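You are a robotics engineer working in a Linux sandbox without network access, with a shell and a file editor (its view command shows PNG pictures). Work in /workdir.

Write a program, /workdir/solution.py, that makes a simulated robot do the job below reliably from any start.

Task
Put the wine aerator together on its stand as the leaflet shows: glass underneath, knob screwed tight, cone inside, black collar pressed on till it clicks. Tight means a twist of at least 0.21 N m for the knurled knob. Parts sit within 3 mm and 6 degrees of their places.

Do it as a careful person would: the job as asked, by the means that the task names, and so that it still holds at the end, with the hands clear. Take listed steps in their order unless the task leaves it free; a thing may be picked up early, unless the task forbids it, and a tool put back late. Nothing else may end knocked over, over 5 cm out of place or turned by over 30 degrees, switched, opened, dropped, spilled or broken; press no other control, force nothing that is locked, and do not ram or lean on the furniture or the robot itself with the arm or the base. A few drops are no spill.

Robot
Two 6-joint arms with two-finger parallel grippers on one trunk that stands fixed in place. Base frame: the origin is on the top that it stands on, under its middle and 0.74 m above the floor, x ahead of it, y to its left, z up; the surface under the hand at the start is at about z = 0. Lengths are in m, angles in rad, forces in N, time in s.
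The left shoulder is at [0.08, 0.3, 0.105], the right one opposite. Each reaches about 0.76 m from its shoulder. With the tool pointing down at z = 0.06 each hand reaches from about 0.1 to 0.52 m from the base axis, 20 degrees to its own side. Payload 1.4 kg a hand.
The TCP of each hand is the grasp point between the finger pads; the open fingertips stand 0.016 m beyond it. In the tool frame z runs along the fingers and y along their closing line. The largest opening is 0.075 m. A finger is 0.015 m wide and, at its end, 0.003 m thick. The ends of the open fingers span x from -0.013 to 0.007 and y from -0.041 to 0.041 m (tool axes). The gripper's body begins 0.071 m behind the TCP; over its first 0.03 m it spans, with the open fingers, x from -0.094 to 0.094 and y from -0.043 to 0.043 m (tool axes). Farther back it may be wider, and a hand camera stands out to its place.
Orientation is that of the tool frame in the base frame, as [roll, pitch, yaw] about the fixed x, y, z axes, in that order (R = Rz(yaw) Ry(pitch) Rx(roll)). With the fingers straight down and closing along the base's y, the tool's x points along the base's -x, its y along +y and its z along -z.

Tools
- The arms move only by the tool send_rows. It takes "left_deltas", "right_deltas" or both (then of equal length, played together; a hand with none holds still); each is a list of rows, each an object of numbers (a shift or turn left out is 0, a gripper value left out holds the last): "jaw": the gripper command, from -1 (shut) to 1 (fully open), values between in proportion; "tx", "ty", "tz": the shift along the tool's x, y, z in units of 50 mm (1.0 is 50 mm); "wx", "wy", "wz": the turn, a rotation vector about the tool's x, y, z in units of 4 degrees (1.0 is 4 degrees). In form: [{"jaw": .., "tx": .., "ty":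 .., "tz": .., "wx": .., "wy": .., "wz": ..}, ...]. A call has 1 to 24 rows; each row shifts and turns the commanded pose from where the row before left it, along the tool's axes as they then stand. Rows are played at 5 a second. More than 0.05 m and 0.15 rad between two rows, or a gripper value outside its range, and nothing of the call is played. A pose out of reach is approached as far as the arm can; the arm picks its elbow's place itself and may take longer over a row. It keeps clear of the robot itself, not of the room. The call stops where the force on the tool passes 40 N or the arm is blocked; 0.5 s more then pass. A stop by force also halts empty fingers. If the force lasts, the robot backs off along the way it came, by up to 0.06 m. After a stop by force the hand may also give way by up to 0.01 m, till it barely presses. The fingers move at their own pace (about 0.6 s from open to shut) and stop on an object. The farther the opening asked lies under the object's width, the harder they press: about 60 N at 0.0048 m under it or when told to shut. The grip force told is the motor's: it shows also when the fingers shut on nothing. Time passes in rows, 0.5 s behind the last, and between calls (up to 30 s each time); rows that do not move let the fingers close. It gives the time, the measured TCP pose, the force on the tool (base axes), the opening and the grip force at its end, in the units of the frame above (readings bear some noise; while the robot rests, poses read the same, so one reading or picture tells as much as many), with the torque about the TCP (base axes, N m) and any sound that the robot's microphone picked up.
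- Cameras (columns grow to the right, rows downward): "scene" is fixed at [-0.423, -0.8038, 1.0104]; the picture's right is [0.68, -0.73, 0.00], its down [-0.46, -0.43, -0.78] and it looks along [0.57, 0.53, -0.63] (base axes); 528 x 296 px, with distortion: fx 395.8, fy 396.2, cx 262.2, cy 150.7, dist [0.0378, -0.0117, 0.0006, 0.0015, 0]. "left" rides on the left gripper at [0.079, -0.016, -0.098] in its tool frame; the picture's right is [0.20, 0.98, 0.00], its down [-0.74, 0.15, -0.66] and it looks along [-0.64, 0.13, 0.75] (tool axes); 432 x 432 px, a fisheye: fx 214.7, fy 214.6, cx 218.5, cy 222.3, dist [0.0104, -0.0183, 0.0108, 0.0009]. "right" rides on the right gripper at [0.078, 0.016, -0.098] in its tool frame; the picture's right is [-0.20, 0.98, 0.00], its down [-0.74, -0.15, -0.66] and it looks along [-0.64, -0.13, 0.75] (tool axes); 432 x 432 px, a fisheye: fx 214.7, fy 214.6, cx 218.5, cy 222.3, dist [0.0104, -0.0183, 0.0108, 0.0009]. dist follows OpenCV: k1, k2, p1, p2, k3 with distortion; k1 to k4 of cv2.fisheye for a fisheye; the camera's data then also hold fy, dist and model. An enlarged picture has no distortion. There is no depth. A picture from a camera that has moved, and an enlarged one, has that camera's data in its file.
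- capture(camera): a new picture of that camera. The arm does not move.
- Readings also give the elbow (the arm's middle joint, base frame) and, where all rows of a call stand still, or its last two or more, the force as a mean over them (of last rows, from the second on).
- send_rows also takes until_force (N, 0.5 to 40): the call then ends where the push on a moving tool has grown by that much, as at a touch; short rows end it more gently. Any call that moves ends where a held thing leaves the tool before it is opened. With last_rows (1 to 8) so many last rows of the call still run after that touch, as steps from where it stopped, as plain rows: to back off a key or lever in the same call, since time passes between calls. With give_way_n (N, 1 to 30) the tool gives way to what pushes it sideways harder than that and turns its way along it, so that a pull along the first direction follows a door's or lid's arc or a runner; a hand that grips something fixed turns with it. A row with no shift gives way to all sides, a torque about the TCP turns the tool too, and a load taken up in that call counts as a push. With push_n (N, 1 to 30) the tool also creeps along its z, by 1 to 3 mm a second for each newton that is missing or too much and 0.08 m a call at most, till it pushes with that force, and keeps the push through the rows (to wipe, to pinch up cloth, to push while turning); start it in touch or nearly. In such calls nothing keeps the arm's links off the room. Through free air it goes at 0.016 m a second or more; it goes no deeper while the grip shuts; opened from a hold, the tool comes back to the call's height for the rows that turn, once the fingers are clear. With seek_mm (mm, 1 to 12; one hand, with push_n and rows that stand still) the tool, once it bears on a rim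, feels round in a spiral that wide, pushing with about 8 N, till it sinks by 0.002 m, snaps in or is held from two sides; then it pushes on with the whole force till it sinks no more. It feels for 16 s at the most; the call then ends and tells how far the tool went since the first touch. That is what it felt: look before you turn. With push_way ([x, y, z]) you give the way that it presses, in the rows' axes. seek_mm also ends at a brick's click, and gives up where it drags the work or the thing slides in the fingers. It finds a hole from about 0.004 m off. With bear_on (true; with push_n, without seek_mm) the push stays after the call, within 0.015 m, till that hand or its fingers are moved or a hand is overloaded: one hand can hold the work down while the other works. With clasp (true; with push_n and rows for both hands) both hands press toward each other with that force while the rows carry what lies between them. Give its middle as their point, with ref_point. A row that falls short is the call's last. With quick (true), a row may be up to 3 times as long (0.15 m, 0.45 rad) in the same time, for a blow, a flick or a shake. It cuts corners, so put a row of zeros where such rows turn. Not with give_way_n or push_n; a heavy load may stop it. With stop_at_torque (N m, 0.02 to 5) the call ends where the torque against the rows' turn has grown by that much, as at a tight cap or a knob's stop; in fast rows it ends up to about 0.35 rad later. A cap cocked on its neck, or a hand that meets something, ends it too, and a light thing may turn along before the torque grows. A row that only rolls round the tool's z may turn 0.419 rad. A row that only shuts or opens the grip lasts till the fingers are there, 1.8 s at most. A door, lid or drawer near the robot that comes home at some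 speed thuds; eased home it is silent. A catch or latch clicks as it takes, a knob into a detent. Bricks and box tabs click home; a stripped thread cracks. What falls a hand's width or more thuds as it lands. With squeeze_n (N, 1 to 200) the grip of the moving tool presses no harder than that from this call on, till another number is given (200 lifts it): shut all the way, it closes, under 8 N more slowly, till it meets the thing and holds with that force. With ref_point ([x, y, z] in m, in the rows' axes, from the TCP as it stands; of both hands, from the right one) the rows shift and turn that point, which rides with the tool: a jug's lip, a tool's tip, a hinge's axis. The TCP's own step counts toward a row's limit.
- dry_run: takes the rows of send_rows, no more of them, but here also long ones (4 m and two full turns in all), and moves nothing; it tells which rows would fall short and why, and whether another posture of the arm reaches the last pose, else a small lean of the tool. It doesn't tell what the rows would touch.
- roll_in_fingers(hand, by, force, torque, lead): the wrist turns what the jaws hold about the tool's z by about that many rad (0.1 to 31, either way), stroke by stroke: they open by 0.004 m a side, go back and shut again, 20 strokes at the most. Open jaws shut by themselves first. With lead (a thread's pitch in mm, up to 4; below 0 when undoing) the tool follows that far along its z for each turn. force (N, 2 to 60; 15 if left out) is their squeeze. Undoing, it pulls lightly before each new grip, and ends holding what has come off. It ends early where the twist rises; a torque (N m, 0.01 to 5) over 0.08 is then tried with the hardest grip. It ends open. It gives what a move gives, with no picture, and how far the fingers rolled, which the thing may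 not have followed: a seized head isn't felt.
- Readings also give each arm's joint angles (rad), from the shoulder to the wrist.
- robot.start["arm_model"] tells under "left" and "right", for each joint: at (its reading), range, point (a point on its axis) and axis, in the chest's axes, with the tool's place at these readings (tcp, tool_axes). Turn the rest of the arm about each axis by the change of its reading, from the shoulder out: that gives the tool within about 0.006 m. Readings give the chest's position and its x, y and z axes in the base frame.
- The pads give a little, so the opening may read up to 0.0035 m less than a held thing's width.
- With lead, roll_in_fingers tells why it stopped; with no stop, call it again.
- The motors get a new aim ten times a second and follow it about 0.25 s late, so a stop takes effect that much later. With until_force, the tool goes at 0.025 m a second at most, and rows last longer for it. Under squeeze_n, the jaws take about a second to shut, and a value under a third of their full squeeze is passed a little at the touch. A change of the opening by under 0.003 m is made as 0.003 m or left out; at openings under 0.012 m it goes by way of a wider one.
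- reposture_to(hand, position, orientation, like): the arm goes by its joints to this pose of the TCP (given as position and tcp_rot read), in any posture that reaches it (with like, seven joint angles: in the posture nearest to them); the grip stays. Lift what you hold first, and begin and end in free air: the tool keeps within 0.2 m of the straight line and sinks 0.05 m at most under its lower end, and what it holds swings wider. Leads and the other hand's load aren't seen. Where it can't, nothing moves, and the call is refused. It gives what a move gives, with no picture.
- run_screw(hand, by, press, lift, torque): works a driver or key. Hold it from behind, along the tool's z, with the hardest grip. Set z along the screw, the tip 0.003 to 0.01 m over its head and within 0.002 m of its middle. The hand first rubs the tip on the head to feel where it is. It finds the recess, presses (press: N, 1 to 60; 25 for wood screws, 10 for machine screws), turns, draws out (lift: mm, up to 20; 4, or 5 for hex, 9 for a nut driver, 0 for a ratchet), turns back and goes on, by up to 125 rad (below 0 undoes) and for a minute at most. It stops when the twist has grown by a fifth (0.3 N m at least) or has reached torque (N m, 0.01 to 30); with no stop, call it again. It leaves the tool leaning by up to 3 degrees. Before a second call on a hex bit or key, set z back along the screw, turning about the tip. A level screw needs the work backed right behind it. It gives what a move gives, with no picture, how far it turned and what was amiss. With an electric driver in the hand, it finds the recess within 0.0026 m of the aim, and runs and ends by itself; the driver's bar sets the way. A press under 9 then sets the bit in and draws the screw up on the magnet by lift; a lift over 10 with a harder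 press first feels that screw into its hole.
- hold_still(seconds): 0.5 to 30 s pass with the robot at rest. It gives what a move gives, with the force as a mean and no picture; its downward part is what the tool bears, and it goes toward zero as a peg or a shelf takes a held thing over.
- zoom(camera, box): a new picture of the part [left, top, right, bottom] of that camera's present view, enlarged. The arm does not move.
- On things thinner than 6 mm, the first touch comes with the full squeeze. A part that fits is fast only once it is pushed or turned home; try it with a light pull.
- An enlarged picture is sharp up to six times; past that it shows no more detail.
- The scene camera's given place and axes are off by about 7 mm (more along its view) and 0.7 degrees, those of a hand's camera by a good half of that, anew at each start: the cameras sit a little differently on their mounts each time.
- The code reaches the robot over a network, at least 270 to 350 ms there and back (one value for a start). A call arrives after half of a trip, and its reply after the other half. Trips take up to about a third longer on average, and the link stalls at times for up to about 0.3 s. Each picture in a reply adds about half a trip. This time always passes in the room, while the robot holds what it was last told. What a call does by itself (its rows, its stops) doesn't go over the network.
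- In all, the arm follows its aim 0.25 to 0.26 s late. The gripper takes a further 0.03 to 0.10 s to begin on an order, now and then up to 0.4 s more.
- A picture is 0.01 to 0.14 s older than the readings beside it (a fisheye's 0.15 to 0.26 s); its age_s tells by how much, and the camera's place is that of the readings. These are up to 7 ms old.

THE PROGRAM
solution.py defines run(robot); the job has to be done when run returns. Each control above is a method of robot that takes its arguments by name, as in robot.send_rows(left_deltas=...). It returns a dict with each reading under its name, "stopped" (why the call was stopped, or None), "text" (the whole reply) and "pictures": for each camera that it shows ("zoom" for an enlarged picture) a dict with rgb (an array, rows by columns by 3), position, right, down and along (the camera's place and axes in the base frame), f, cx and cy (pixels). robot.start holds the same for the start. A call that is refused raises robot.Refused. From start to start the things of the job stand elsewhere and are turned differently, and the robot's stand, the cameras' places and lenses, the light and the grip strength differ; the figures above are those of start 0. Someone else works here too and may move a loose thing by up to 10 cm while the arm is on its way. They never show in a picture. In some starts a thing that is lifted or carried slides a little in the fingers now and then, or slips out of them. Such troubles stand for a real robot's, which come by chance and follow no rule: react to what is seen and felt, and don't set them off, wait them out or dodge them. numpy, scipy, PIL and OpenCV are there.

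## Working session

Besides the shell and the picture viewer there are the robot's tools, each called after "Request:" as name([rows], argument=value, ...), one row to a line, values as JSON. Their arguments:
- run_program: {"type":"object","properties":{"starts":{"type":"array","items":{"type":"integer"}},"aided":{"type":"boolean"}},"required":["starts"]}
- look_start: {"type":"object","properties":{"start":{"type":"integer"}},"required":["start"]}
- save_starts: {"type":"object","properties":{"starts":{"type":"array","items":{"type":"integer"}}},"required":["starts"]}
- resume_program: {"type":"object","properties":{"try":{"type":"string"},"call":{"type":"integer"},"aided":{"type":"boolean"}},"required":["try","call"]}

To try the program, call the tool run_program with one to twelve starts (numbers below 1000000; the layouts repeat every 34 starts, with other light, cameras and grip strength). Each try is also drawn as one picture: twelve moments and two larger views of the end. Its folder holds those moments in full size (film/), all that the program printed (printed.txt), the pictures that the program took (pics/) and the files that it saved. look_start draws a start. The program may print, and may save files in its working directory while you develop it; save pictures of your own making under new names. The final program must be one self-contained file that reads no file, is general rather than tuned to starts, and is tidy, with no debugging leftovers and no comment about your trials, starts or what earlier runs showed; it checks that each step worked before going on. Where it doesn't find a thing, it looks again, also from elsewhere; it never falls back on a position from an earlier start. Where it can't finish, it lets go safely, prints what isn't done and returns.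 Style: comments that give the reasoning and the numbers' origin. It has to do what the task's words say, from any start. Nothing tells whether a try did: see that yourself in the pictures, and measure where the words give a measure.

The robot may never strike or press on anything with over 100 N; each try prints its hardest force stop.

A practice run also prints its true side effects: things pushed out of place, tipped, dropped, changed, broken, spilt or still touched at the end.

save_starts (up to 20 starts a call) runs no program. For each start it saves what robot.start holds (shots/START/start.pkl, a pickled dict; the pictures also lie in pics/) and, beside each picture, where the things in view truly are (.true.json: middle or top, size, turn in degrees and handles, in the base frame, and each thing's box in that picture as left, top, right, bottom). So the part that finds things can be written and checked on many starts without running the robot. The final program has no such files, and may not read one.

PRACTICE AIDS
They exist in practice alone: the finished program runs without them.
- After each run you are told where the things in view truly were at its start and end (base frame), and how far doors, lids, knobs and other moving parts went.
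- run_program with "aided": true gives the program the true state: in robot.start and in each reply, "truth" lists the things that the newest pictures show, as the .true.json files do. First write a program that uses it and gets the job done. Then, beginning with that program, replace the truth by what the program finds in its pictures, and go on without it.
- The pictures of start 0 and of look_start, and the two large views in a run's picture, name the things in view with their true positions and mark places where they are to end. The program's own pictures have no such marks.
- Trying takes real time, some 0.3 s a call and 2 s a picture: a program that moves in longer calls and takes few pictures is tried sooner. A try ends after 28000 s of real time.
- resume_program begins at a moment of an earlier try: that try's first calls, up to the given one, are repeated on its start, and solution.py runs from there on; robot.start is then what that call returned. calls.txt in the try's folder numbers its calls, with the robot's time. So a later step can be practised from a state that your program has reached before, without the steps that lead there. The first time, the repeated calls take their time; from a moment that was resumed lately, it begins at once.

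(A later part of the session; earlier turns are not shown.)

```bash
cd /workdir && cat src/kin.py src/cam.py src/shape.py src/parts.py
```

```text
import collections
import contextlib
import copy
import dataclasses
import functools
import itertools
import re

import cv2
import numpy as np
from scipy.sparse.csgraph import dijkstra
from scipy.spatial import ConvexHull
from scipy.spatial.transform import Rotation

UP = np.array([0.0, 0.0, 1.0])

def unit(v):
    v = np.asarray(v, float)
    return v / np.maximum(np.linalg.norm(v, axis=-1, keepdims=True), 1e-12)

def rot(v):
    return Rotation.from_rotvec(v).as_matrix()

def rotvec(R):
    return Rotation.from_matrix(R).as_rotvec()

def pose(R=np.eye(3), p=(0, 0, 0)):
    R, p = np.asarray(R, float), np.asarray(p, float)
    T = np.zeros(np.broadcast_shapes(R.shape[:-2], p.shape[:-1]) + (4, 4))
    T[..., :3, :3], T[..., :3, 3], T[..., 3, 3] = R, p, 1
    return T

def inv(T):
    Rt = np.swapaxes(T[..., :3, :3], -1, -2)
    return pose(Rt, -(Rt @ T[..., :3, 3:])[..., 0])

def apply(T, P):
    return np.asarray(P) @ np.swapaxes(T[..., :3, :3], -1, -2) + (T[:3, 3] if T.ndim == 2 else T[..., None, :3, 3])

def turn(axis, a):
    a = np.asarray(a, float)
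    i, j = (axis + 1) % 3, (axis + 2) % 3
    T = np.zeros(a.shape + (4, 4))
    T[..., axis, axis] = T[..., 3, 3] = 1
    T[..., i, i] = T[..., j, j] = np.cos(a)
    T[..., j, i] = np.sin(a)
    T[..., i, j] = -np.sin(a)
    return T

def shift(x=0.0, y=0.0, z=0.0):
    return pose(p=(x, y, z))

SIDE = {"left": 1, "right": -1}
OTHER = {"left": "right", "right": "left"}
UPPER, FORE, FORE_UP, WRIST = 0.264, 0.245, 0.06, 0.0739
TCP_OFF = np.array([0.044, 0.0, 0.1662])
Q_LOW = np.array([-2.583, -1.536, 0.035, -1.536, -1.536, -2.059])
Q_HIGH = np.array([3.019, 2.059, 3.054, 1.536, 1.536, 2.059])

def links(hand, q):
    q = np.asarray(q, float)
    s = SIDE[hand]
    a = shift(0.06, 0.3 * s, 0.105) @ turn(2, -s * q[..., 0]) @ shift(0.02) @ turn(1, q[..., 1])
    b = a @ shift(z=UPPER) @ turn(1, q[..., 2])
    c = b @ shift(-FORE_UP, 0, FORE) @ turn(1, q[..., 3])
    d = c @ shift(z=WRIST) @ turn(0, -s * q[..., 4])
    e = d @ turn(2, -s * q[..., 5]) @ pose(p=TCP_OFF)
    return a, b, c, d, e

def fk(hand, q):
    return links(hand, q)[-1]

def ik(hand, T):
    s = SIDE[hand]
    R = T[..., :3, :3]
    w = T[..., :3, 3] - R @ TCP_OFF - [0.06, 0.3 * s, 0.105]
    yaw = np.arctan2(w[..., 1], w[..., 0])
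    R = turn(2, -yaw)[..., :3, :3] @ R
    side = -np.arcsin(np.clip(R[..., 1, 2], -1, 1))
    pitch = np.arctan2(R[..., 0, 2], R[..., 2, 2]) % (2 * np.pi)
    roll = np.arctan2(R[..., 1, 0], R[..., 1, 1])
    r = np.hypot(w[..., 0], w[..., 1]) - 0.02 - WRIST * np.sin(pitch)
    z = w[..., 2] - WRIST * np.cos(pitch)
    fore = np.hypot(FORE, FORE_UP)
    c = (r * r + z * z - UPPER ** 2 - fore ** 2) / (2 * UPPER * fore)
    bend = np.arccos(np.clip(c, -1, 0.98))
    q1 = np.arctan2(r, z) - np.arctan2(fore * np.sin(bend), UPPER + fore * np.cos(bend))
    q2 = bend + np.arctan2(FORE_UP, FORE)
    q = np.stack([-s * yaw, q1, q2, pitch - q1 - q2, -s * side, -s * roll], -1)
    margin = np.minimum(q - Q_LOW, Q_HIGH - q).min(-1)
    return q, np.minimum(margin, np.where(c < 0.98, bend - 0.35, 0.83 - c))

def read_pose(r, hand):
    return pose(Rotation.from_euler("xyz", r[hand + "_tcp_rot"]).as_matrix(), r[hand + "_position"])

def read_joints(r, hand):
    return np.array(r[hand + "_joint angles"])[[0, 1, 3, 4, 5, 6]] - [0, 0, 0, 0, np.pi / 2, 0]

def skew(p):
    return np.cross(np.eye(3), p)

def joint_twists(hand, q):
    a, b, c, d, _ = links(hand, q)
    s = SIDE[hand]
    axes = np.array([-s * UP, a[:3, 1], b[:3, 1], c[:3, 1], -s * d[:3, 0], -s * d[:3, 2]])
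    points = np.array([[0.06, 0.3 * s, 0], a[:3, 3], b[:3, 3], c[:3, 3], d[:3, 3], d[:3, 3]])
    return np.c_[np.cross(points, axes), axes].T

def own_twists(T):
    R = T[:3, :3]
    return np.block([[R, skew(T[:3, 3]) @ R], [np.zeros((3, 3)), R]])

def about(p):
    return np.block([[np.eye(3), -skew(p)], [np.zeros((3, 3)), np.eye(3)]])

def between(A, B):
    return np.r_[B[:3, 3] - A[:3, 3], rotvec(B[:3, :3] @ A[:3, :3].T)]

def line(A, B, step, angle=0.1):
    d = between(A, B)
    n = int(max(1, np.ceil(np.linalg.norm(d[:3]) / step), np.ceil(np.linalg.norm(d[3:]) / angle)))
    u = np.arange(1, n + 1)[:, None] / n
    return pose(rot(u * d[3:]) @ A[:3, :3], A[:3, 3] + u * d[:3])

class View:
    def __init__(self, pic):
        self.rgb = pic["rgb"]
        self.T = pose(Rotation.from_matrix(np.array([pic["right"], pic["down"], pic["along"]]).T).as_matrix(), pic["position"])
        self.f = np.array([pic["f"], pic.get("fy", pic["f"])])
        self.c = np.array([pic["cx"], pic["cy"]])
        self.model = pic.get("model")
        self.dist = pic.get("dist")
        self.size = np.array(self.rgb.shape[1::-1])

    def pixels(self, P):
        x, y, z = P[..., 0], P[..., 1], P[..., 2]
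        if self.model == "fisheye":
            k, r = self.dist, np.hypot(x, y) + 1e-12
            t = np.minimum(np.arctan2(r, z), 1.5)
            s = t * (1 + t * t * (k[0] + t * t * (k[1] + t * t * (k[2] + t * t * k[3])))) / r
            x, y = x * s, y * s
        else:
            z = np.maximum(z, 1e-3)
            x, y = x / z, y / z
            if self.model == "radial":
                k, r2 = self.dist, np.minimum(x * x + y * y, 2.0)
                s = 1 + r2 * (k[0] + r2 * (k[1] + r2 * k[4]))
                x, y = x * s + 2 * k[2] * x * y + k[3] * (r2 + 2 * x * x), y * s + k[2] * (r2 + 2 * y * y) + 2 * k[3] * x * y
        return np.stack([x * float(self.f[0]) + float(self.c[0]), y * float(self.f[1]) + float(self.c[1])], -1)

    def project(self, P):
        return self.pixels((np.asarray(P) - self.T[:3, 3]) @ self.T[:3, :3])

    def box(self, P):
        """The pixel box to enlarge so as to see the points P. A fisheye's enlargement spans the box's straightened corners."""
        C = (P - self.T[:3, 3]) @ self.T[:3, :3]
        flat = np.clip(C[:, :2] / np.maximum(C[:, 2:], 0.01), -1.5, 1.5)
        middle = (flat.min(0) + flat.max(0)) / 2
        half = self.size / self.f * max((np.ptp(flat, axis=0) * self.f / self.size).max(), 1 / 6) / 2
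        if half.max() > 0.8:
            return None
        t, o = np.linspace(-1, 1, 9), np.ones(9)
        left, top, right, bottom = (self.pixels(np.c_[middle + half * np.c_[x, y], o]) for x, y in ((-o, t), (t, -o), (o, t), (t, o)))
        low = np.clip([left[:, 0].max(), top[:, 1].max()], 0, self.size - 24)
        high = np.clip([right[:, 0].min(), bottom[:, 1].min()], low + 24, self.size)
        return [*low.tolist(), *high.tolist()]

def edge_points(a, b, step, weight):
    n = max(1, int(round(np.linalg.norm(b - a) / step)))
    t = (np.arange(n)[:, None] + 0.5) / n
    return np.c_[a + t * (b - a), np.tile(unit(b - a), (n, 1)), np.full(n, weight)]


class Lathe:
    CELL = 0.00025

    def __init__(self, profile, at=(0, 0, 0), box=None):
        p = np.array([(*v, 1)[:3] for v in profile], float)
        self.rz, self.weight = p[:, :2] / 1000, p[:, 2]
        self.at = np.array(at) / 1000
        self.box = None if box is None else np.array(box) / 1000
        self.table = None

    def raster(self):
        self.cell = max(self.CELL, np.ptp(self.rz, axis=0).max() / 800)
        self.low, self.high = np.array([0, self.rz[:, 1].min() - 0.002]), self.rz.max(0) + 0.002
        grid = np.stack(np.meshgrid(*[np.arange(a, b + self.cell, self.cell) for a, b in zip(self.low, self.high)], indexing="ij"), -1)
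        poly = np.where((self.rz[:, :1] == 0) & (np.arange(2) == 0), -1.0, self.rz)
        poly = np.array([q for a, b, c in zip(self.rz, poly, np.roll(self.rz, 1, 0)) for q in ((a,) if a[0] else (b, a) if c[0] == 0 else (a, b))])
        dist, inside = np.full(grid.shape[:2], np.inf), np.zeros(grid.shape[:2], bool)
        for a, b in zip(poly, np.roll(poly, -1, 0)):
            t = np.clip((grid - a) @ (b - a) / max((b - a) @ (b - a), 1e-12), 0, 1)
            dist = np.minimum(dist, np.linalg.norm(grid - a - t[..., None] * (b - a), axis=-1))
            if a[1] != b[1]:
                cut = a[0] + (grid[..., 1] - a[1]) * (b[0] - a[0]) / (b[1] - a[1])
                inside ^= ((a[1] > grid[..., 1]) != (b[1] > grid[..., 1])) & (grid[..., 0] < cut)
        self.table = np.where(inside, -dist, dist).astype(np.float32)

    def distance(self, P):
        if self.table is None:
            self.raster()
        x, y, z = P[..., 0] - self.at[0], P[..., 1] - self.at[1], P[..., 2] - self.at[2]
        r = np.hypot(x, y) if self.box is None else np.maximum(np.maximum(abs(x) - self.box[0], abs(y) - self.box[1]), 0)
        rc, zc = np.minimum(r, self.high[0]), np.clip(z, self.low[1], self.high[1])
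        d = self.table[(rc / self.cell + 0.5).astype(int), ((zc - self.low[1]) / self.cell + 0.5).astype(int)]
        out = np.hypot(r - rc, z - zc)
        return np.where(out > 0, np.hypot(d, out), d)

    def edges(self, eye, step):
        """Points, directions and weights of the creases and, seen from eye, the outlines."""
        out = []

        def corners(r, z):
            return np.c_[np.array([[1, 1], [-1, 1], [-1, -1], [1, -1]]) * (self.box + r), np.full(4, z)]

        x, y, height = eye - self.at
        for (r, z), w, (r2, z2), w2 in zip(self.rz, self.weight, np.roll(self.rz, -1, 0), np.roll(self.weight, -1)):
            if r == 0:
                continue
            if self.box is not None:
                c = corners(r, z)
                for a, b, e in zip(c, np.roll(c, -1, 0), corners(r2, z2)):
                    if w:
                        out.append(edge_points(a, b, step, w))
                    if r2 and abs(z2 - z) > 0.0045:
                        out.append(edge_points(a, e, step, max(w, w2)))
                continue
            if w:
                t = np.linspace(0, 2 * np.pi, max(8, int(2 * np.pi * r / step)), endpoint=False)
                o = np.ones_like(t)
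                out.append(np.c_[r * np.cos(t), r * np.sin(t), z * o, -np.sin(t), np.cos(t), 0 * o, w * o])
            if z2 > z + 0.0035:
                c = (r + (r2 - r) / (z2 - z) * (height - z)) / max(np.hypot(x, y), 1e-6)
                for t in np.arctan2(y, x) + np.array([-1, 1]) * np.arccos(np.clip(c, -1, 1)):
                    way = np.array([np.cos(t), np.sin(t), 0])
                    out.append(edge_points(r * way + z * UP, r2 * way + z2 * UP, step, float(abs(c) < 1)))
        out = np.vstack(out)
        out[:, :3] += self.at
        return out

    def corners(self):
        r = self.rz[:, 0].max() + (np.zeros(2) if self.box is None else self.box)
        return self.at + np.array([[-r[0], -r[1], self.rz[:, 1].min()], [r[0], r[1], self.rz[:, 1].max()]])


class Shape:
    def __init__(self, *solids, clear=False):
        self.solids, self.clear = solids, clear
        c = np.vstack([s.corners() for s in solids])
        self.low, self.high = c.min(0), c.max(0)
        self.middle, self.radius = (self.low + self.high) / 2, np.linalg.norm(self.high - self.low) / 2

    def distance(self, P):
        return np.min([s.distance(P) for s in self.solids], 0)

    def edges(self, eye, step):
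        return np.vstack([s.edges(eye, step) for s in self.solids])

    def hides(self, P, eye, slack=-0.0003):
        """Which points lie behind this shape, by marching along the rays to the eye."""
        hidden = np.zeros(len(P), bool)
        way = unit(eye - P)
        mid = ((self.middle - P) * way).sum(1)
        half = np.sqrt(np.maximum((self.radius + 0.005) ** 2 - ((self.middle - P) ** 2).sum(1) + mid ** 2, 0))
        t, end = np.maximum(mid - half, 0), np.minimum(mid + half, np.linalg.norm(eye - P, axis=1))
        live = np.nonzero(t < end)[0]
        while len(live):
            steps = t[live, None] + np.arange(6) * 0.0012
            d = self.distance(P[live, None] + steps[..., None] * way[live, None])
            hidden[live] = (d < slack).any(1)
            t[live] = steps[:, -1] + np.maximum(d[:, -1] - slack, 0.0012)
            live = live[~hidden[live] & (t[live] < end[live])]
        return hidden

    def skin(self):
        """Some points that span the surface."""
        P = self.edges(np.array([1.0, 0, 0]), 0.004)[:, :3]
        picked = [0]
        gap = np.linalg.norm(P - P[0], axis=1)
        while len(picked) < 40:
            picked.append(gap.argmax())
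            gap = np.minimum(gap, np.linalg.norm(P - P[picked[-1]], axis=1))
        return P[picked]

PARTS = {
    "base": Shape(
        Lathe([(0, 3), (55, 3), (55, 19.2), (54.2, 20), (0, 20)], box=(35, 0)),
        Lathe([(10.3, 20), (16, 20), (16, 60), (12.5, 60), (10.3, 57.8)], at=(-50, 0, 0), box=(0, 0)),
        Lathe([(30.6, 20), (35, 20), (35, 26), (32.5, 26), (30.6, 23.8)], at=(40, 0, 0))),
    "dish": Shape(Lathe([(0, 0), (28.5, 0), (30, 1.5), (30, 17), (27.5, 17), (26, 15.5), (26, 4), (0, 4)])),
    "glass": Shape(Lathe([(0, 0), (23.2, 0), (25.9, 74), (24, 74, 0), (21.5, 6, 0), (0, 6)]), clear=True),
    "column": Shape(
        Lathe([(0, 0), (8.6, 0), (10, 1.4), (10, 130), (7, 130), (7, 144), (5.8, 145), (0, 145)], box=(0, 0)),
        Lathe([(0, 145), (4, 145), (4, 157.8), (3, 159), (0, 159)])),
    "arm": Shape(
        Lathe([(8.7, 0), (17, 0), (17, 16.4), (8.7, 16.4), (7.2, 15), (7.2, 1.6)], box=(0, 0)),
        Lathe([(0, 0), (11.9, 0), (11.9, 15.3), (0, 15.3)], at=(42, 0, 0), box=(15, 0)),
        Lathe([(15.1, 0), (25.6, 0), (25.6, 16.4), (17.1, 16.4), (15.1, 14.5)], at=(90, 0, 0))),
    "knob": Shape(Lathe([(0, 0), (11, 0), (11, 6), (16, 6), (16, 19.5), (14, 22), (0, 22)])),
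    "body": Shape(Lathe([(0, 0), (14, 0), (14.8, 1), (14.8, 49.7), (23, 49.7), (23, 86), (21, 86), (19, 84), (19, 54.5), (0, 54.5)])),
    "cone": Shape(Lathe([(0, 0), (15.6, 0), (18, 2.4), (18, 4), (6, 14), (6, 43), (4, 45), (0, 45)])),
    "collar": Shape(Lathe([(25.4, 0), (28.3, 0), (28.3, 44), (26.6, 44), (25, 42.4), (25, 20), (19, 16), (19, 8), (23.3, 8), (23.3, 2.7)])),
    "sieve": Shape(Lathe([(0, 0), (20.6, 0), (24.6, 5), (24.6, 11.9), (28.3, 11.9), (28.3, 23), (23.6, 23), (21.5, 21), (21.5, 5.6), (0, 5.6)])),
}
```

```bash
cd /workdir && cat src/body.py src/spec.py src/fit.py
```

```text
class Hull:
    """A convex solid given by its corners in mm, with those of its edges that show well."""

    def __init__(self, points, lines=()):
        self.points, self.lines = np.array(points) / 1000, np.array(lines).reshape(-1, 2, 3) / 1000
        self.planes = np.unique(ConvexHull(self.points).equations.round(6), axis=0)

    def distance(self, P):
        return (P @ self.planes[:, :3].T + self.planes[:, 3]).max(-1)

    def edges(self, eye, step):
        return np.vstack([np.zeros((0, 7))] + [edge_points(a, b, step, 1) for a, b in self.lines])

    def corners(self):
        return np.array([self.points.min(0), self.points.max(0)])


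class Balls:
    """A rough stand-in for a part of the robot."""
    clear = False

    def __init__(self, centres, radii):
        self.centres, self.radii = centres, radii

    def distance(self, P):
        square = (P * P).sum(-1)[..., None] - 2 * P @ self.centres.T + (self.centres ** 2).sum(1)
        return (np.sqrt(np.maximum(square, 0)) - self.radii).min(-1)

    def hides(self, P, eye, slack):
        way, to = unit(P - eye), self.centres - eye
        along = way @ to.T
        near = (to * to).sum(1) - along ** 2 < (self.radii + slack) ** 2
        return (near & (along > 0) & (along < np.linalg.norm(P - eye, axis=1)[:, None])).any(1)


def chain(a, b, n):
    return np.linspace(a, b, n) / 1000


# A finger in tool axes, y counted from its inner face: a wedge for the tip and one for the root.
TIP = [(5.4, 0, 16), (6.8, 2.4, 16), (-4.3, 0, 16), (-4.3, 2.4, 16), (7.2, 0.4, -15), (8, 7.3, -15), (-30.7, 0.8, -15), (-30.7, 5, -15)]
ROOT = TIP[4:] + [(7, 2.9, -50), (7.7, 22.3, -50), (-62, 2, -41), (-62, 12, -45), (-92, 2, -48), (-92, 22, -66), (7, 22, -66), (7, 2, -66), (-92, 2, -66)]
FINGER_EDGES = [((5.4, -0.1, 16), (7.2, 0.4, -15)), ((7.2, 0.4, -15), (7, 2.9, -50)), ((6.8, 2.4, 16), (7.4, 4.6, 0)),
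                ((7.4, 4.6, 0), (8, 7.3, -15)), ((8, 7.3, -15), (7.7, 22.3, -50)), ((-4.3, -0.4, 16), (-42, 1.3, -28.2)),
                ((5.4, -0.1, 16), (6.8, 2.4, 16)), ((5.4, -0.1, 16), (-4.3, -0.4, 16))]
PALM = [(x, y, z) for x in (-94, 7) for y in (-43, 43) for z in (-66, -101)]


@functools.lru_cache(64)
def gripper(opening_mm, clear=False):
    def placed(points, side):
        return (np.array(points) + [0, opening_mm / 2, 0]) * [1, side, 1]

    tips = [Hull(placed(TIP, side), placed(FINGER_EDGES, side)) for side in (1, -1)]
    return Shape(*tips, *[Hull(placed(ROOT, side)) for side in (1, -1)], Hull(PALM), clear=clear)


def balls(*groups):
    """Rows of x, y, z, radius, and the air that is to be left round the ball."""
    return np.vstack([np.c_[points, np.full(len(points), r / 1000), np.full(len(points), air / 1000)] for points, r, air in groups])


FINGER_BALLS = balls((chain((4.5, 1.5, 14.5), (-3, 1.5, 14.5), 2), 1.8, 1.5),
                     (chain((4.5, 2.5, 7), (4, 4, -15), 4), 3.3, 1.5), (chain((-8, 2, 7), (-27, 3, -15), 4), 2.8, 1.5),
                     (chain((1, 7, -26), (-2, 12, -55), 3), 9, 3), (chain((-35, 5, -28), (-83, 12, -57), 5), 9, 4),
                     (chain((-25, 10, -45), (-55, 12, -57), 2), 12, 3))
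HAND_BALLS = balls(*[(chain((-8, y, -83), (-78, y, -83), 4), 20, 6) for y in (-27, 0, 27)],
                   (chain((-44, 0, -110), (-44, 0, -200), 4), 35, 10), (chain((0, 0, -118), (55, 0, -112), 3), 16, 6))
CAMERA_BALL = {hand: balls((chain((83, -20 * s, -108), (0, 0, 0), 1), 20, 8)) for hand, s in SIDE.items()}
UPPER_BALLS = balls((chain((0, 0, 90), (0, 0, 264), 5), 42, 15))
FORE_BALLS = balls((chain((-60, 0, 40), (-60, 0, 245), 6), 36, 15))
WRIST_BALLS = balls((chain((-50, 0, 74), (0, 0, 74), 2), 36, 12))
FOOT_BALLS = {hand: balls((chain((60, 300 * s, 15), (60, 300 * s, 55), 2), 45, 0), (chain((80, 300 * s, 105), (0, 0, 0), 1), 52, 0))
              for hand, s in SIDE.items()}
MAST_BALLS = balls((chain((0, 0, 10), (0, 0, 45), 2), 58, 0), (chain((0, 0, 80), (-135, 0, 540), 16), 28, 0),
                   (chain((-135, 0, 570), (-135, 0, 680), 4), 30, 0), (chain((-80, -30, 700), (-80, 30, 700), 2), 60, 0))


def guard_distance(P):
    """How far points are from the arms' feet and shoulders, as large as the robot's own guard takes them to be."""
    P = np.stack([P[..., 0], abs(P[..., 1]) - 0.3, P[..., 2]], -1)
    foot = np.linalg.norm(np.maximum(abs(P - [0.055, 0, 0]) - [0.045, 0.11, 0.064], 0), axis=-1)
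    return np.minimum(foot, np.linalg.norm(P - [0.08, 0, 0.105], axis=-1) - 0.066)


def arm_balls(hand, q, opening, load=None):
    """Centres, radii and wanted air of the balls that cover an arm; load holds more of them in tool axes."""
    a, b, c, _, e = links(hand, q)
    finger = FINGER_BALLS + [0, opening / 2, 0, 0, 0]
    tool = np.vstack([finger, finger * [1, -1, 1, 1, 1], HAND_BALLS, CAMERA_BALL[hand]] + ([] if load is None else [load]))
    groups = ((a, UPPER_BALLS), (b, FORE_BALLS), (c, WRIST_BALLS), (e, tool))
    table = np.vstack([g for _, g in groups])
    return np.concatenate([apply(T, g[:, :3]) for T, g in groups], -2), table[:, 3], table[:, 4]

BOARD = [(-210, -96.5, 0), (210, -96.5, 0), (210, 38, 265), (-210, 38, 265)]
SHAPES = {**PARTS, "leaflet": Shape(Hull(BOARD + [(-210, 96.5, 0), (210, 96.5, 0)], list(zip(BOARD, np.roll(BOARD, 1, 0)))))}

PLAY, DRIFT, SIZE = 0.002, 0.004, 0.008


@dataclasses.dataclass
class Step:
    """How a part is held and where it goes; lengths in mm."""
    on: str            # the part that takes it
    seat: tuple        # its place in that part's frame
    depth: float       # how far above the seat it is clear of that part
    bites: list        # where the pads go: the point between them, the part's width there, and turns about its axis in degrees
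    pad: float         # how far beyond the TCP such a point lies
    squeeze: float     # N
    ways: int = 0      # in how many turns about its axis it looks the same; 0 for a round one
    free: float = 0    # how much of the depth it only passes round a thin stud or stem


STEPS = {
    "dish": Step("base", (40, 0, 20), 6, [((0, 0, 15), 60, [0])], 10, 30),
    "glass": Step("dish", (0, 0, 4), 13, [((0, 0, 48), 49.6, [0])], 2, 20),
    "column": Step("base", (-50, 0, 20), 40, [((0, 0, 90), 20, [0]), ((0, 0, 115), 20, [0])], 11, 60, 4),
    "arm": Step("column", (0, 0, 130), 29, [((0, 0, 12), 34, [0, 180]), ((35, 0, 11.5), 23.8, [0, 180]),
                                            ((90, 0, 12), 51.2, [-40, -20, 0, 20, 40, 140, 160, 180, 200, 220])], 10, 50, 1, 14),
    "knob": Step("column", (0, 0, 153), 6, [((0, 0, 14), 32, [0])], 9, 40),
    "body": Step("arm", (90, 0, -33.8), 50.2, [((0, 0, 70), 46, [0])], 4, 40),
    "cone": Step("body", (0, 0, 54), 32, [((0, 0, 39), 12, [0])], 9, 20),
    "collar": Step("body", (0, 0, 78.5), 20.5, [((0, 0, 24), 56.2, [0])], 2, 60, 0, 13),
    "sieve": Step("collar", (0, 0, 32.1), 11.9, [((0, 0, 21), 56.6, [0])], 10, 30),
}
KNOB_HOME, PITCH = 0.146, 0.00125
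TIGHT = 0.34
HOLD_DOWN = 8
PRESS = 32
STIFFNESS = np.array([80, 80, 80, 10, 10, 7])
STAND_OFF = 0.075
GOOD_FIT, SURE_FIT = 0.17, 0.3
MOUNT = {"left": pose(rot([-0.5997, -0.488, 1.3037]), [0.0786, -0.0163, -0.0973]),
         "right": pose(rot([-0.515, -0.6325, 1.6898]), [0.0787, 0.0163, -0.0985])}
HOVER = 0.018
PECKS = ((0, 0, 0), (0, 0, 0), (-1.3, 0, 1.3), (1.3, 0, -1.3), (0, 1.2, 1.3), (0, -1.2, -1.3), (-2.5, 0, 0), (2.5, 0, 0))
MOST_TROUBLES = 6


TURNED = ("leaflet", "base", "column", "arm")


def seat_of(name):
    return shift(*np.array(STEPS[name].seat) / 1000)


def play_of(name, mm, degrees):
    """A covariance for a part's pose; a round part's turn about its axis means nothing and is left alone."""
    return spread(mm, degrees * np.array([1, 1, name not in STEPS or STEPS[name].ways > 0]))


def resting(name, tilts):
    """Poses in which a thing lies on the table, tipped about its y axis by these degrees, with its middle over the origin."""
    shape = SHAPES[name]
    poses = turn(1, -np.radians(tilts)) @ pose(p=-shape.middle)
    lowest = apply(poses, shape.edges(np.array([1.0, 0, 0]), 0.002)[:, :3])[..., 2].min(1)
    return pose(p=-lowest[:, None] * UP) @ poses


RESTS = {name: resting(name, tilts) for name, tilts in {
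    "dish": [0, 180], "glass": [0, 88], "column": [90, 0], "arm": [0, 180], "knob": [0, 180, 90], "body": [0, 80.5, 180],
    "cone": [0, 107], "collar": [0, 90, 180], "sieve": [0, 180]}.items()}
RESTS.update({"base": np.eye(4)[None], "leaflet": np.eye(4)[None]})


def on_table(T, mm, degrees, lift=0.3):
    """A covariance, in its own axes, for a thing at pose T that may have slid and turned on the table."""
    R = np.kron(np.eye(2), T[:3, :3])
    return R.T @ spread([mm, mm, lift], [lift, lift, degrees]) @ R

def soft_picture(view):
    if not hasattr(view, "soft"):
        a = np.sqrt(view.rgb.astype(np.float32) + 12)
        a = a @ np.float32([[1 / 3, 0.8, 0.4], [1 / 3, 0, -0.8], [1 / 3, -0.8, 0.4]])
        a[..., 0], a[..., 1:] = cv2.GaussianBlur(a[..., 0], (0, 0), 0.7), cv2.GaussianBlur(a[..., 1:], (0, 0), 1.2)
        view.soft = a
        view.gy, view.gx = np.gradient(a, axis=(0, 1))
        view.grain = max(0.012, float(np.percentile(np.linalg.norm(view.gx, axis=2)[view.rgb.max(2) > 25], 50)))
    return view.soft


def outline(view, shape, T, others=(), px=4.0):
    """The edge points of a shape at pose T that the view can see."""
    eye = apply(inv(T), view.T[:3, 3])
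    E = shape.edges(eye, px * np.linalg.norm(eye - shape.middle) / view.f[0])
    u = view.project(apply(T, E[:, :3]))
    E = E[(E[:, 6] > 0) & (u > 3).all(1) & (u < view.size - 4).all(1)]
    if not shape.clear:
        E = E[~shape.hides(E[:, :3], eye)]
    for other, To, slack in others:
        if not other.clear:
            back = inv(To)
            E = E[~other.hides(apply(back @ T, E[:, :3]), apply(back, view.T[:3, 3]), slack)]
    return E


def in_picture(view, T, E):
    P = apply(T, E[:, :3])
    u = view.project(P)
    t = unit(view.project(P + 1e-4 * E[:, 3:6] @ T[:3, :3].T) - u)
    return P, u, t[:, ::-1] * [-1, 1]


def contrast(view, u, n, offsets):
    """How strongly the picture changes across the edge at each offset, from 0 to 1."""
    soft_picture(view)
    at = (u[:, None, None] + offsets[:, None, None] * n[:, None, None] + np.array([-1.5, 0, 1.5])[:, None] * (n[:, ::-1] * [-1, 1])[:, None, None])
    at = at.astype(np.float32).reshape(len(u), -1, 2)
    gx, gy = (cv2.remap(g, at, None, cv2.INTER_LINEAR).reshape(len(u), -1, 3, 3).mean(2) for g in (view.gx, view.gy))
    nx, ny = n[:, 0, None, None], n[:, 1, None, None]
    across, along = np.linalg.norm(gx * nx + gy * ny, axis=2), np.linalg.norm(gx * ny - gy * nx, axis=2)
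    return across, np.maximum(across - along, 0) ** 2 / (across ** 2 + (3 * view.grain) ** 2)


def nearest_edges(view, u, n, reach):
    s = np.arange(-reach - 1, reach + 1.01, 0.5)
    g, sure = contrast(view, u, n, s)
    a, b, c = g[:, :-2], g[:, 1:-1], g[:, 2:]
    score = np.where((b >= a) & (b > c), sure[:, 1:-1], 0)
    k = (score * np.exp(-(s[1:-1] / reach) ** 2)).argmax(1)
    i = np.arange(len(u))
    a, b, c = a[i, k], b[i, k], c[i, k]
    return s[k + 1] + 0.25 * np.clip((a - c) / np.minimum(a - 2 * b + c, -1e-9), -1, 1), score[i, k]


def nudge(T, x, centre):
    R = rot(x[3:])
    return pose(R, centre + x[:3] - R @ centre) @ T


def pixel_slopes(view, P, u, n, origin):
    """By how many pixels each edge point moves across its edge for a shift, and a turn about the origin."""
    J = ((view.project(P + 1e-5 * np.eye(3)[:, None]) - u) * n).sum(-1).T / 1e-5
    return np.c_[J, np.cross(P - origin, J)]


def refine(view, E, T, info, reaches=(4, 3, 2, 1.5, 1.5), T0=None):
    T0 = T if T0 is None else T0
    for reach in reaches:
        P, u, n = in_picture(view, T, E)
        d, w = nearest_edges(view, u, n, reach)
        J, off = pixel_slopes(view, P, u, n, T[:3, 3]), between(T0, T)
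        x = np.zeros(6)
        for scale in (reach / 2, reach / 3, reach / 3):
            k = w * E[:, 6] / (1 + ((d - J @ x) / scale) ** 2) ** 2
            H = (J.T * k) @ J / 4
            x = np.linalg.solve(H + info, (J.T * k) @ d / 4 - info @ off)
        T = nudge(T, x, T[:3, 3])
    return T, H, float(k.sum() / E[:, 6].sum())


def edge_maps(view, blur):
    """For twelve directions, how much more like an edge each pixel is than its surroundings."""
    if not hasattr(view, "maps"):
        soft_picture(view)
        sharp = []
        for a in np.arange(12) * np.pi / 12:
            c, s = np.float32(np.cos(a)), np.float32(np.sin(a))
            smear = np.zeros((7, 7), np.float32)
            for t in np.linspace(-2.4, 2.4, 9):
                smear[int(round(3 + t * c)), int(round(3 - t * s))] += 1 / 9
            across, along = (np.sqrt(cv2.transform(cv2.filter2D(g, -1, smear) ** 2, np.ones((1, 3))))
                             for g in (view.gx * c + view.gy * s, view.gx * s - view.gy * c))
            sharp.append(np.maximum(across - along, 0) ** 2 / (across ** 2 + np.float32(2.5 * view.grain) ** 2))
        view.maps = {0: sharp}
    if blur not in view.maps:
        maps = np.array([cv2.GaussianBlur(m, (0, 0), blur) - 0.7 * cv2.blur(m, (int(6 * blur + 10) | 1,) * 2) for m in view.maps[0]])
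        maps[:, [0, -1]] = maps[:, :, [0, -1]] = 0
        view.maps[blur] = maps * np.float32(np.hypot(blur, 1.5) / 2)
    return view.maps[blur]


def edge_scores(view, E, poses, blur):
    """How well an outline lies on the picture's edges at each of many poses."""
    maps, out = edge_maps(view, blur), []
    E = E.astype(np.float32)
    for i in range(0, len(poses), 500):
        T = (inv(view.T) @ poses[i:i + 500]).astype(np.float32)
        u = view.pixels(apply(T, E[:, :3]))
        t = view.pixels(apply(T, E[:, :3] + 0.001 * E[:, 3:6])) - u
        way = np.rint(np.arctan2(t[..., 0], -t[..., 1]) * (12 / np.pi)).astype(int) % 12
        x, y = (np.clip(u[..., k] + 0.5, 0, view.size[k] - 1).astype(int) for k in (0, 1))
        out.append(maps[way, y, x] @ E[:, 6] / E[:, 6].sum())
    return np.concatenate(out)


def nudged(T, X):
    return pose(rot(X[:, 3:]) @ T[:3, :3], T[:3, 3] + X[:, :3])


def search(view, E, T0, cov, keep=5):
    """Likely poses: draw many, keep the best that differ, and draw round those again on sharper maps."""
    E = E[np.linspace(0, len(E) - 1, min(len(E), 110)).astype(int)]
    J = pixel_slopes(view, *in_picture(view, T0, E), T0[:3, 3])
    metric, info = J.T @ J / len(J), np.linalg.inv(cov)
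    rng = np.random.default_rng(0)
    scatter = np.sqrt(np.trace(metric @ cov))
    blur = float(np.clip(2 ** np.round(np.log2(scatter / 3.5)), 1, 16))
    X = rng.multivariate_normal(np.zeros(6), 2 * cov, int(np.clip(600 * scatter, 600, 9000)), check_valid="ignore")
    X[0] = 0
    while True:
        score = edge_scores(view, E, nudged(T0, X), blur) - 0.0015 * ((X @ info) * X).sum(1)
        best = []
        for _ in range(keep if blur == 1 else 16):
            best.append(X[score.argmax()])
            score[(((X - best[-1]) @ metric) * (X - best[-1])).sum(1) < (1.3 * blur) ** 2] = -9
        if blur == 1:
            return nudged(T0, np.array(best))
        steps = rng.multivariate_normal(np.zeros(6), np.linalg.inv(info + metric / (0.45 * blur) ** 2), 200, check_valid="ignore")
        steps[0] = 0
        X = (np.array(best)[:, None] + steps).reshape(-1, 6)
        blur /= 2


def locate(view, shape, T0, cov, others=()):
    """Fit a shape whose pose is T0 with covariance cov (shift, then turn about its origin)."""
    E = outline(view, shape, T0, others)
    if len(E) < 20:
        return T0, np.zeros((6, 6)), 0.0
    info = np.linalg.inv(cov)
    fits = [refine(view, E, T, info, (4, 3, 2, 1.5), T0) for T in (T0, *search(view, E, T0, cov))]
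    T = max(fits, key=lambda fit: fit[2] - 0.002 * between(T0, fit[0]) @ info @ between(T0, fit[0]))[0]
    E = outline(view, shape, T, others, 3.0)
    if len(E) < 20:
        return T0, np.zeros((6, 6)), 0.0
    return refine(view, E, T, info, (3, 2, 1.5, 1.5), T0)


def fit_floor(view, P, origin):
    """The error that a fit keeps however many edge points it has, from the model's dimensions and the edges' blur."""
    middle = P.mean(0)
    ray = middle - view.T[:3, 3]
    far, size = np.linalg.norm(ray), np.sqrt(((P - middle) ** 2).sum(1).mean())
    side = 0.00012 + 0.25 * far / view.f[0]
    cov = np.diag([side ** 2] * 3 + [(0.7 * side / size) ** 2] * 3)
    cov[:3, :3] += np.outer(ray, ray) * (0.5 * side / size) ** 2
    A = about(origin - middle)
    return A @ cov @ A.T
```

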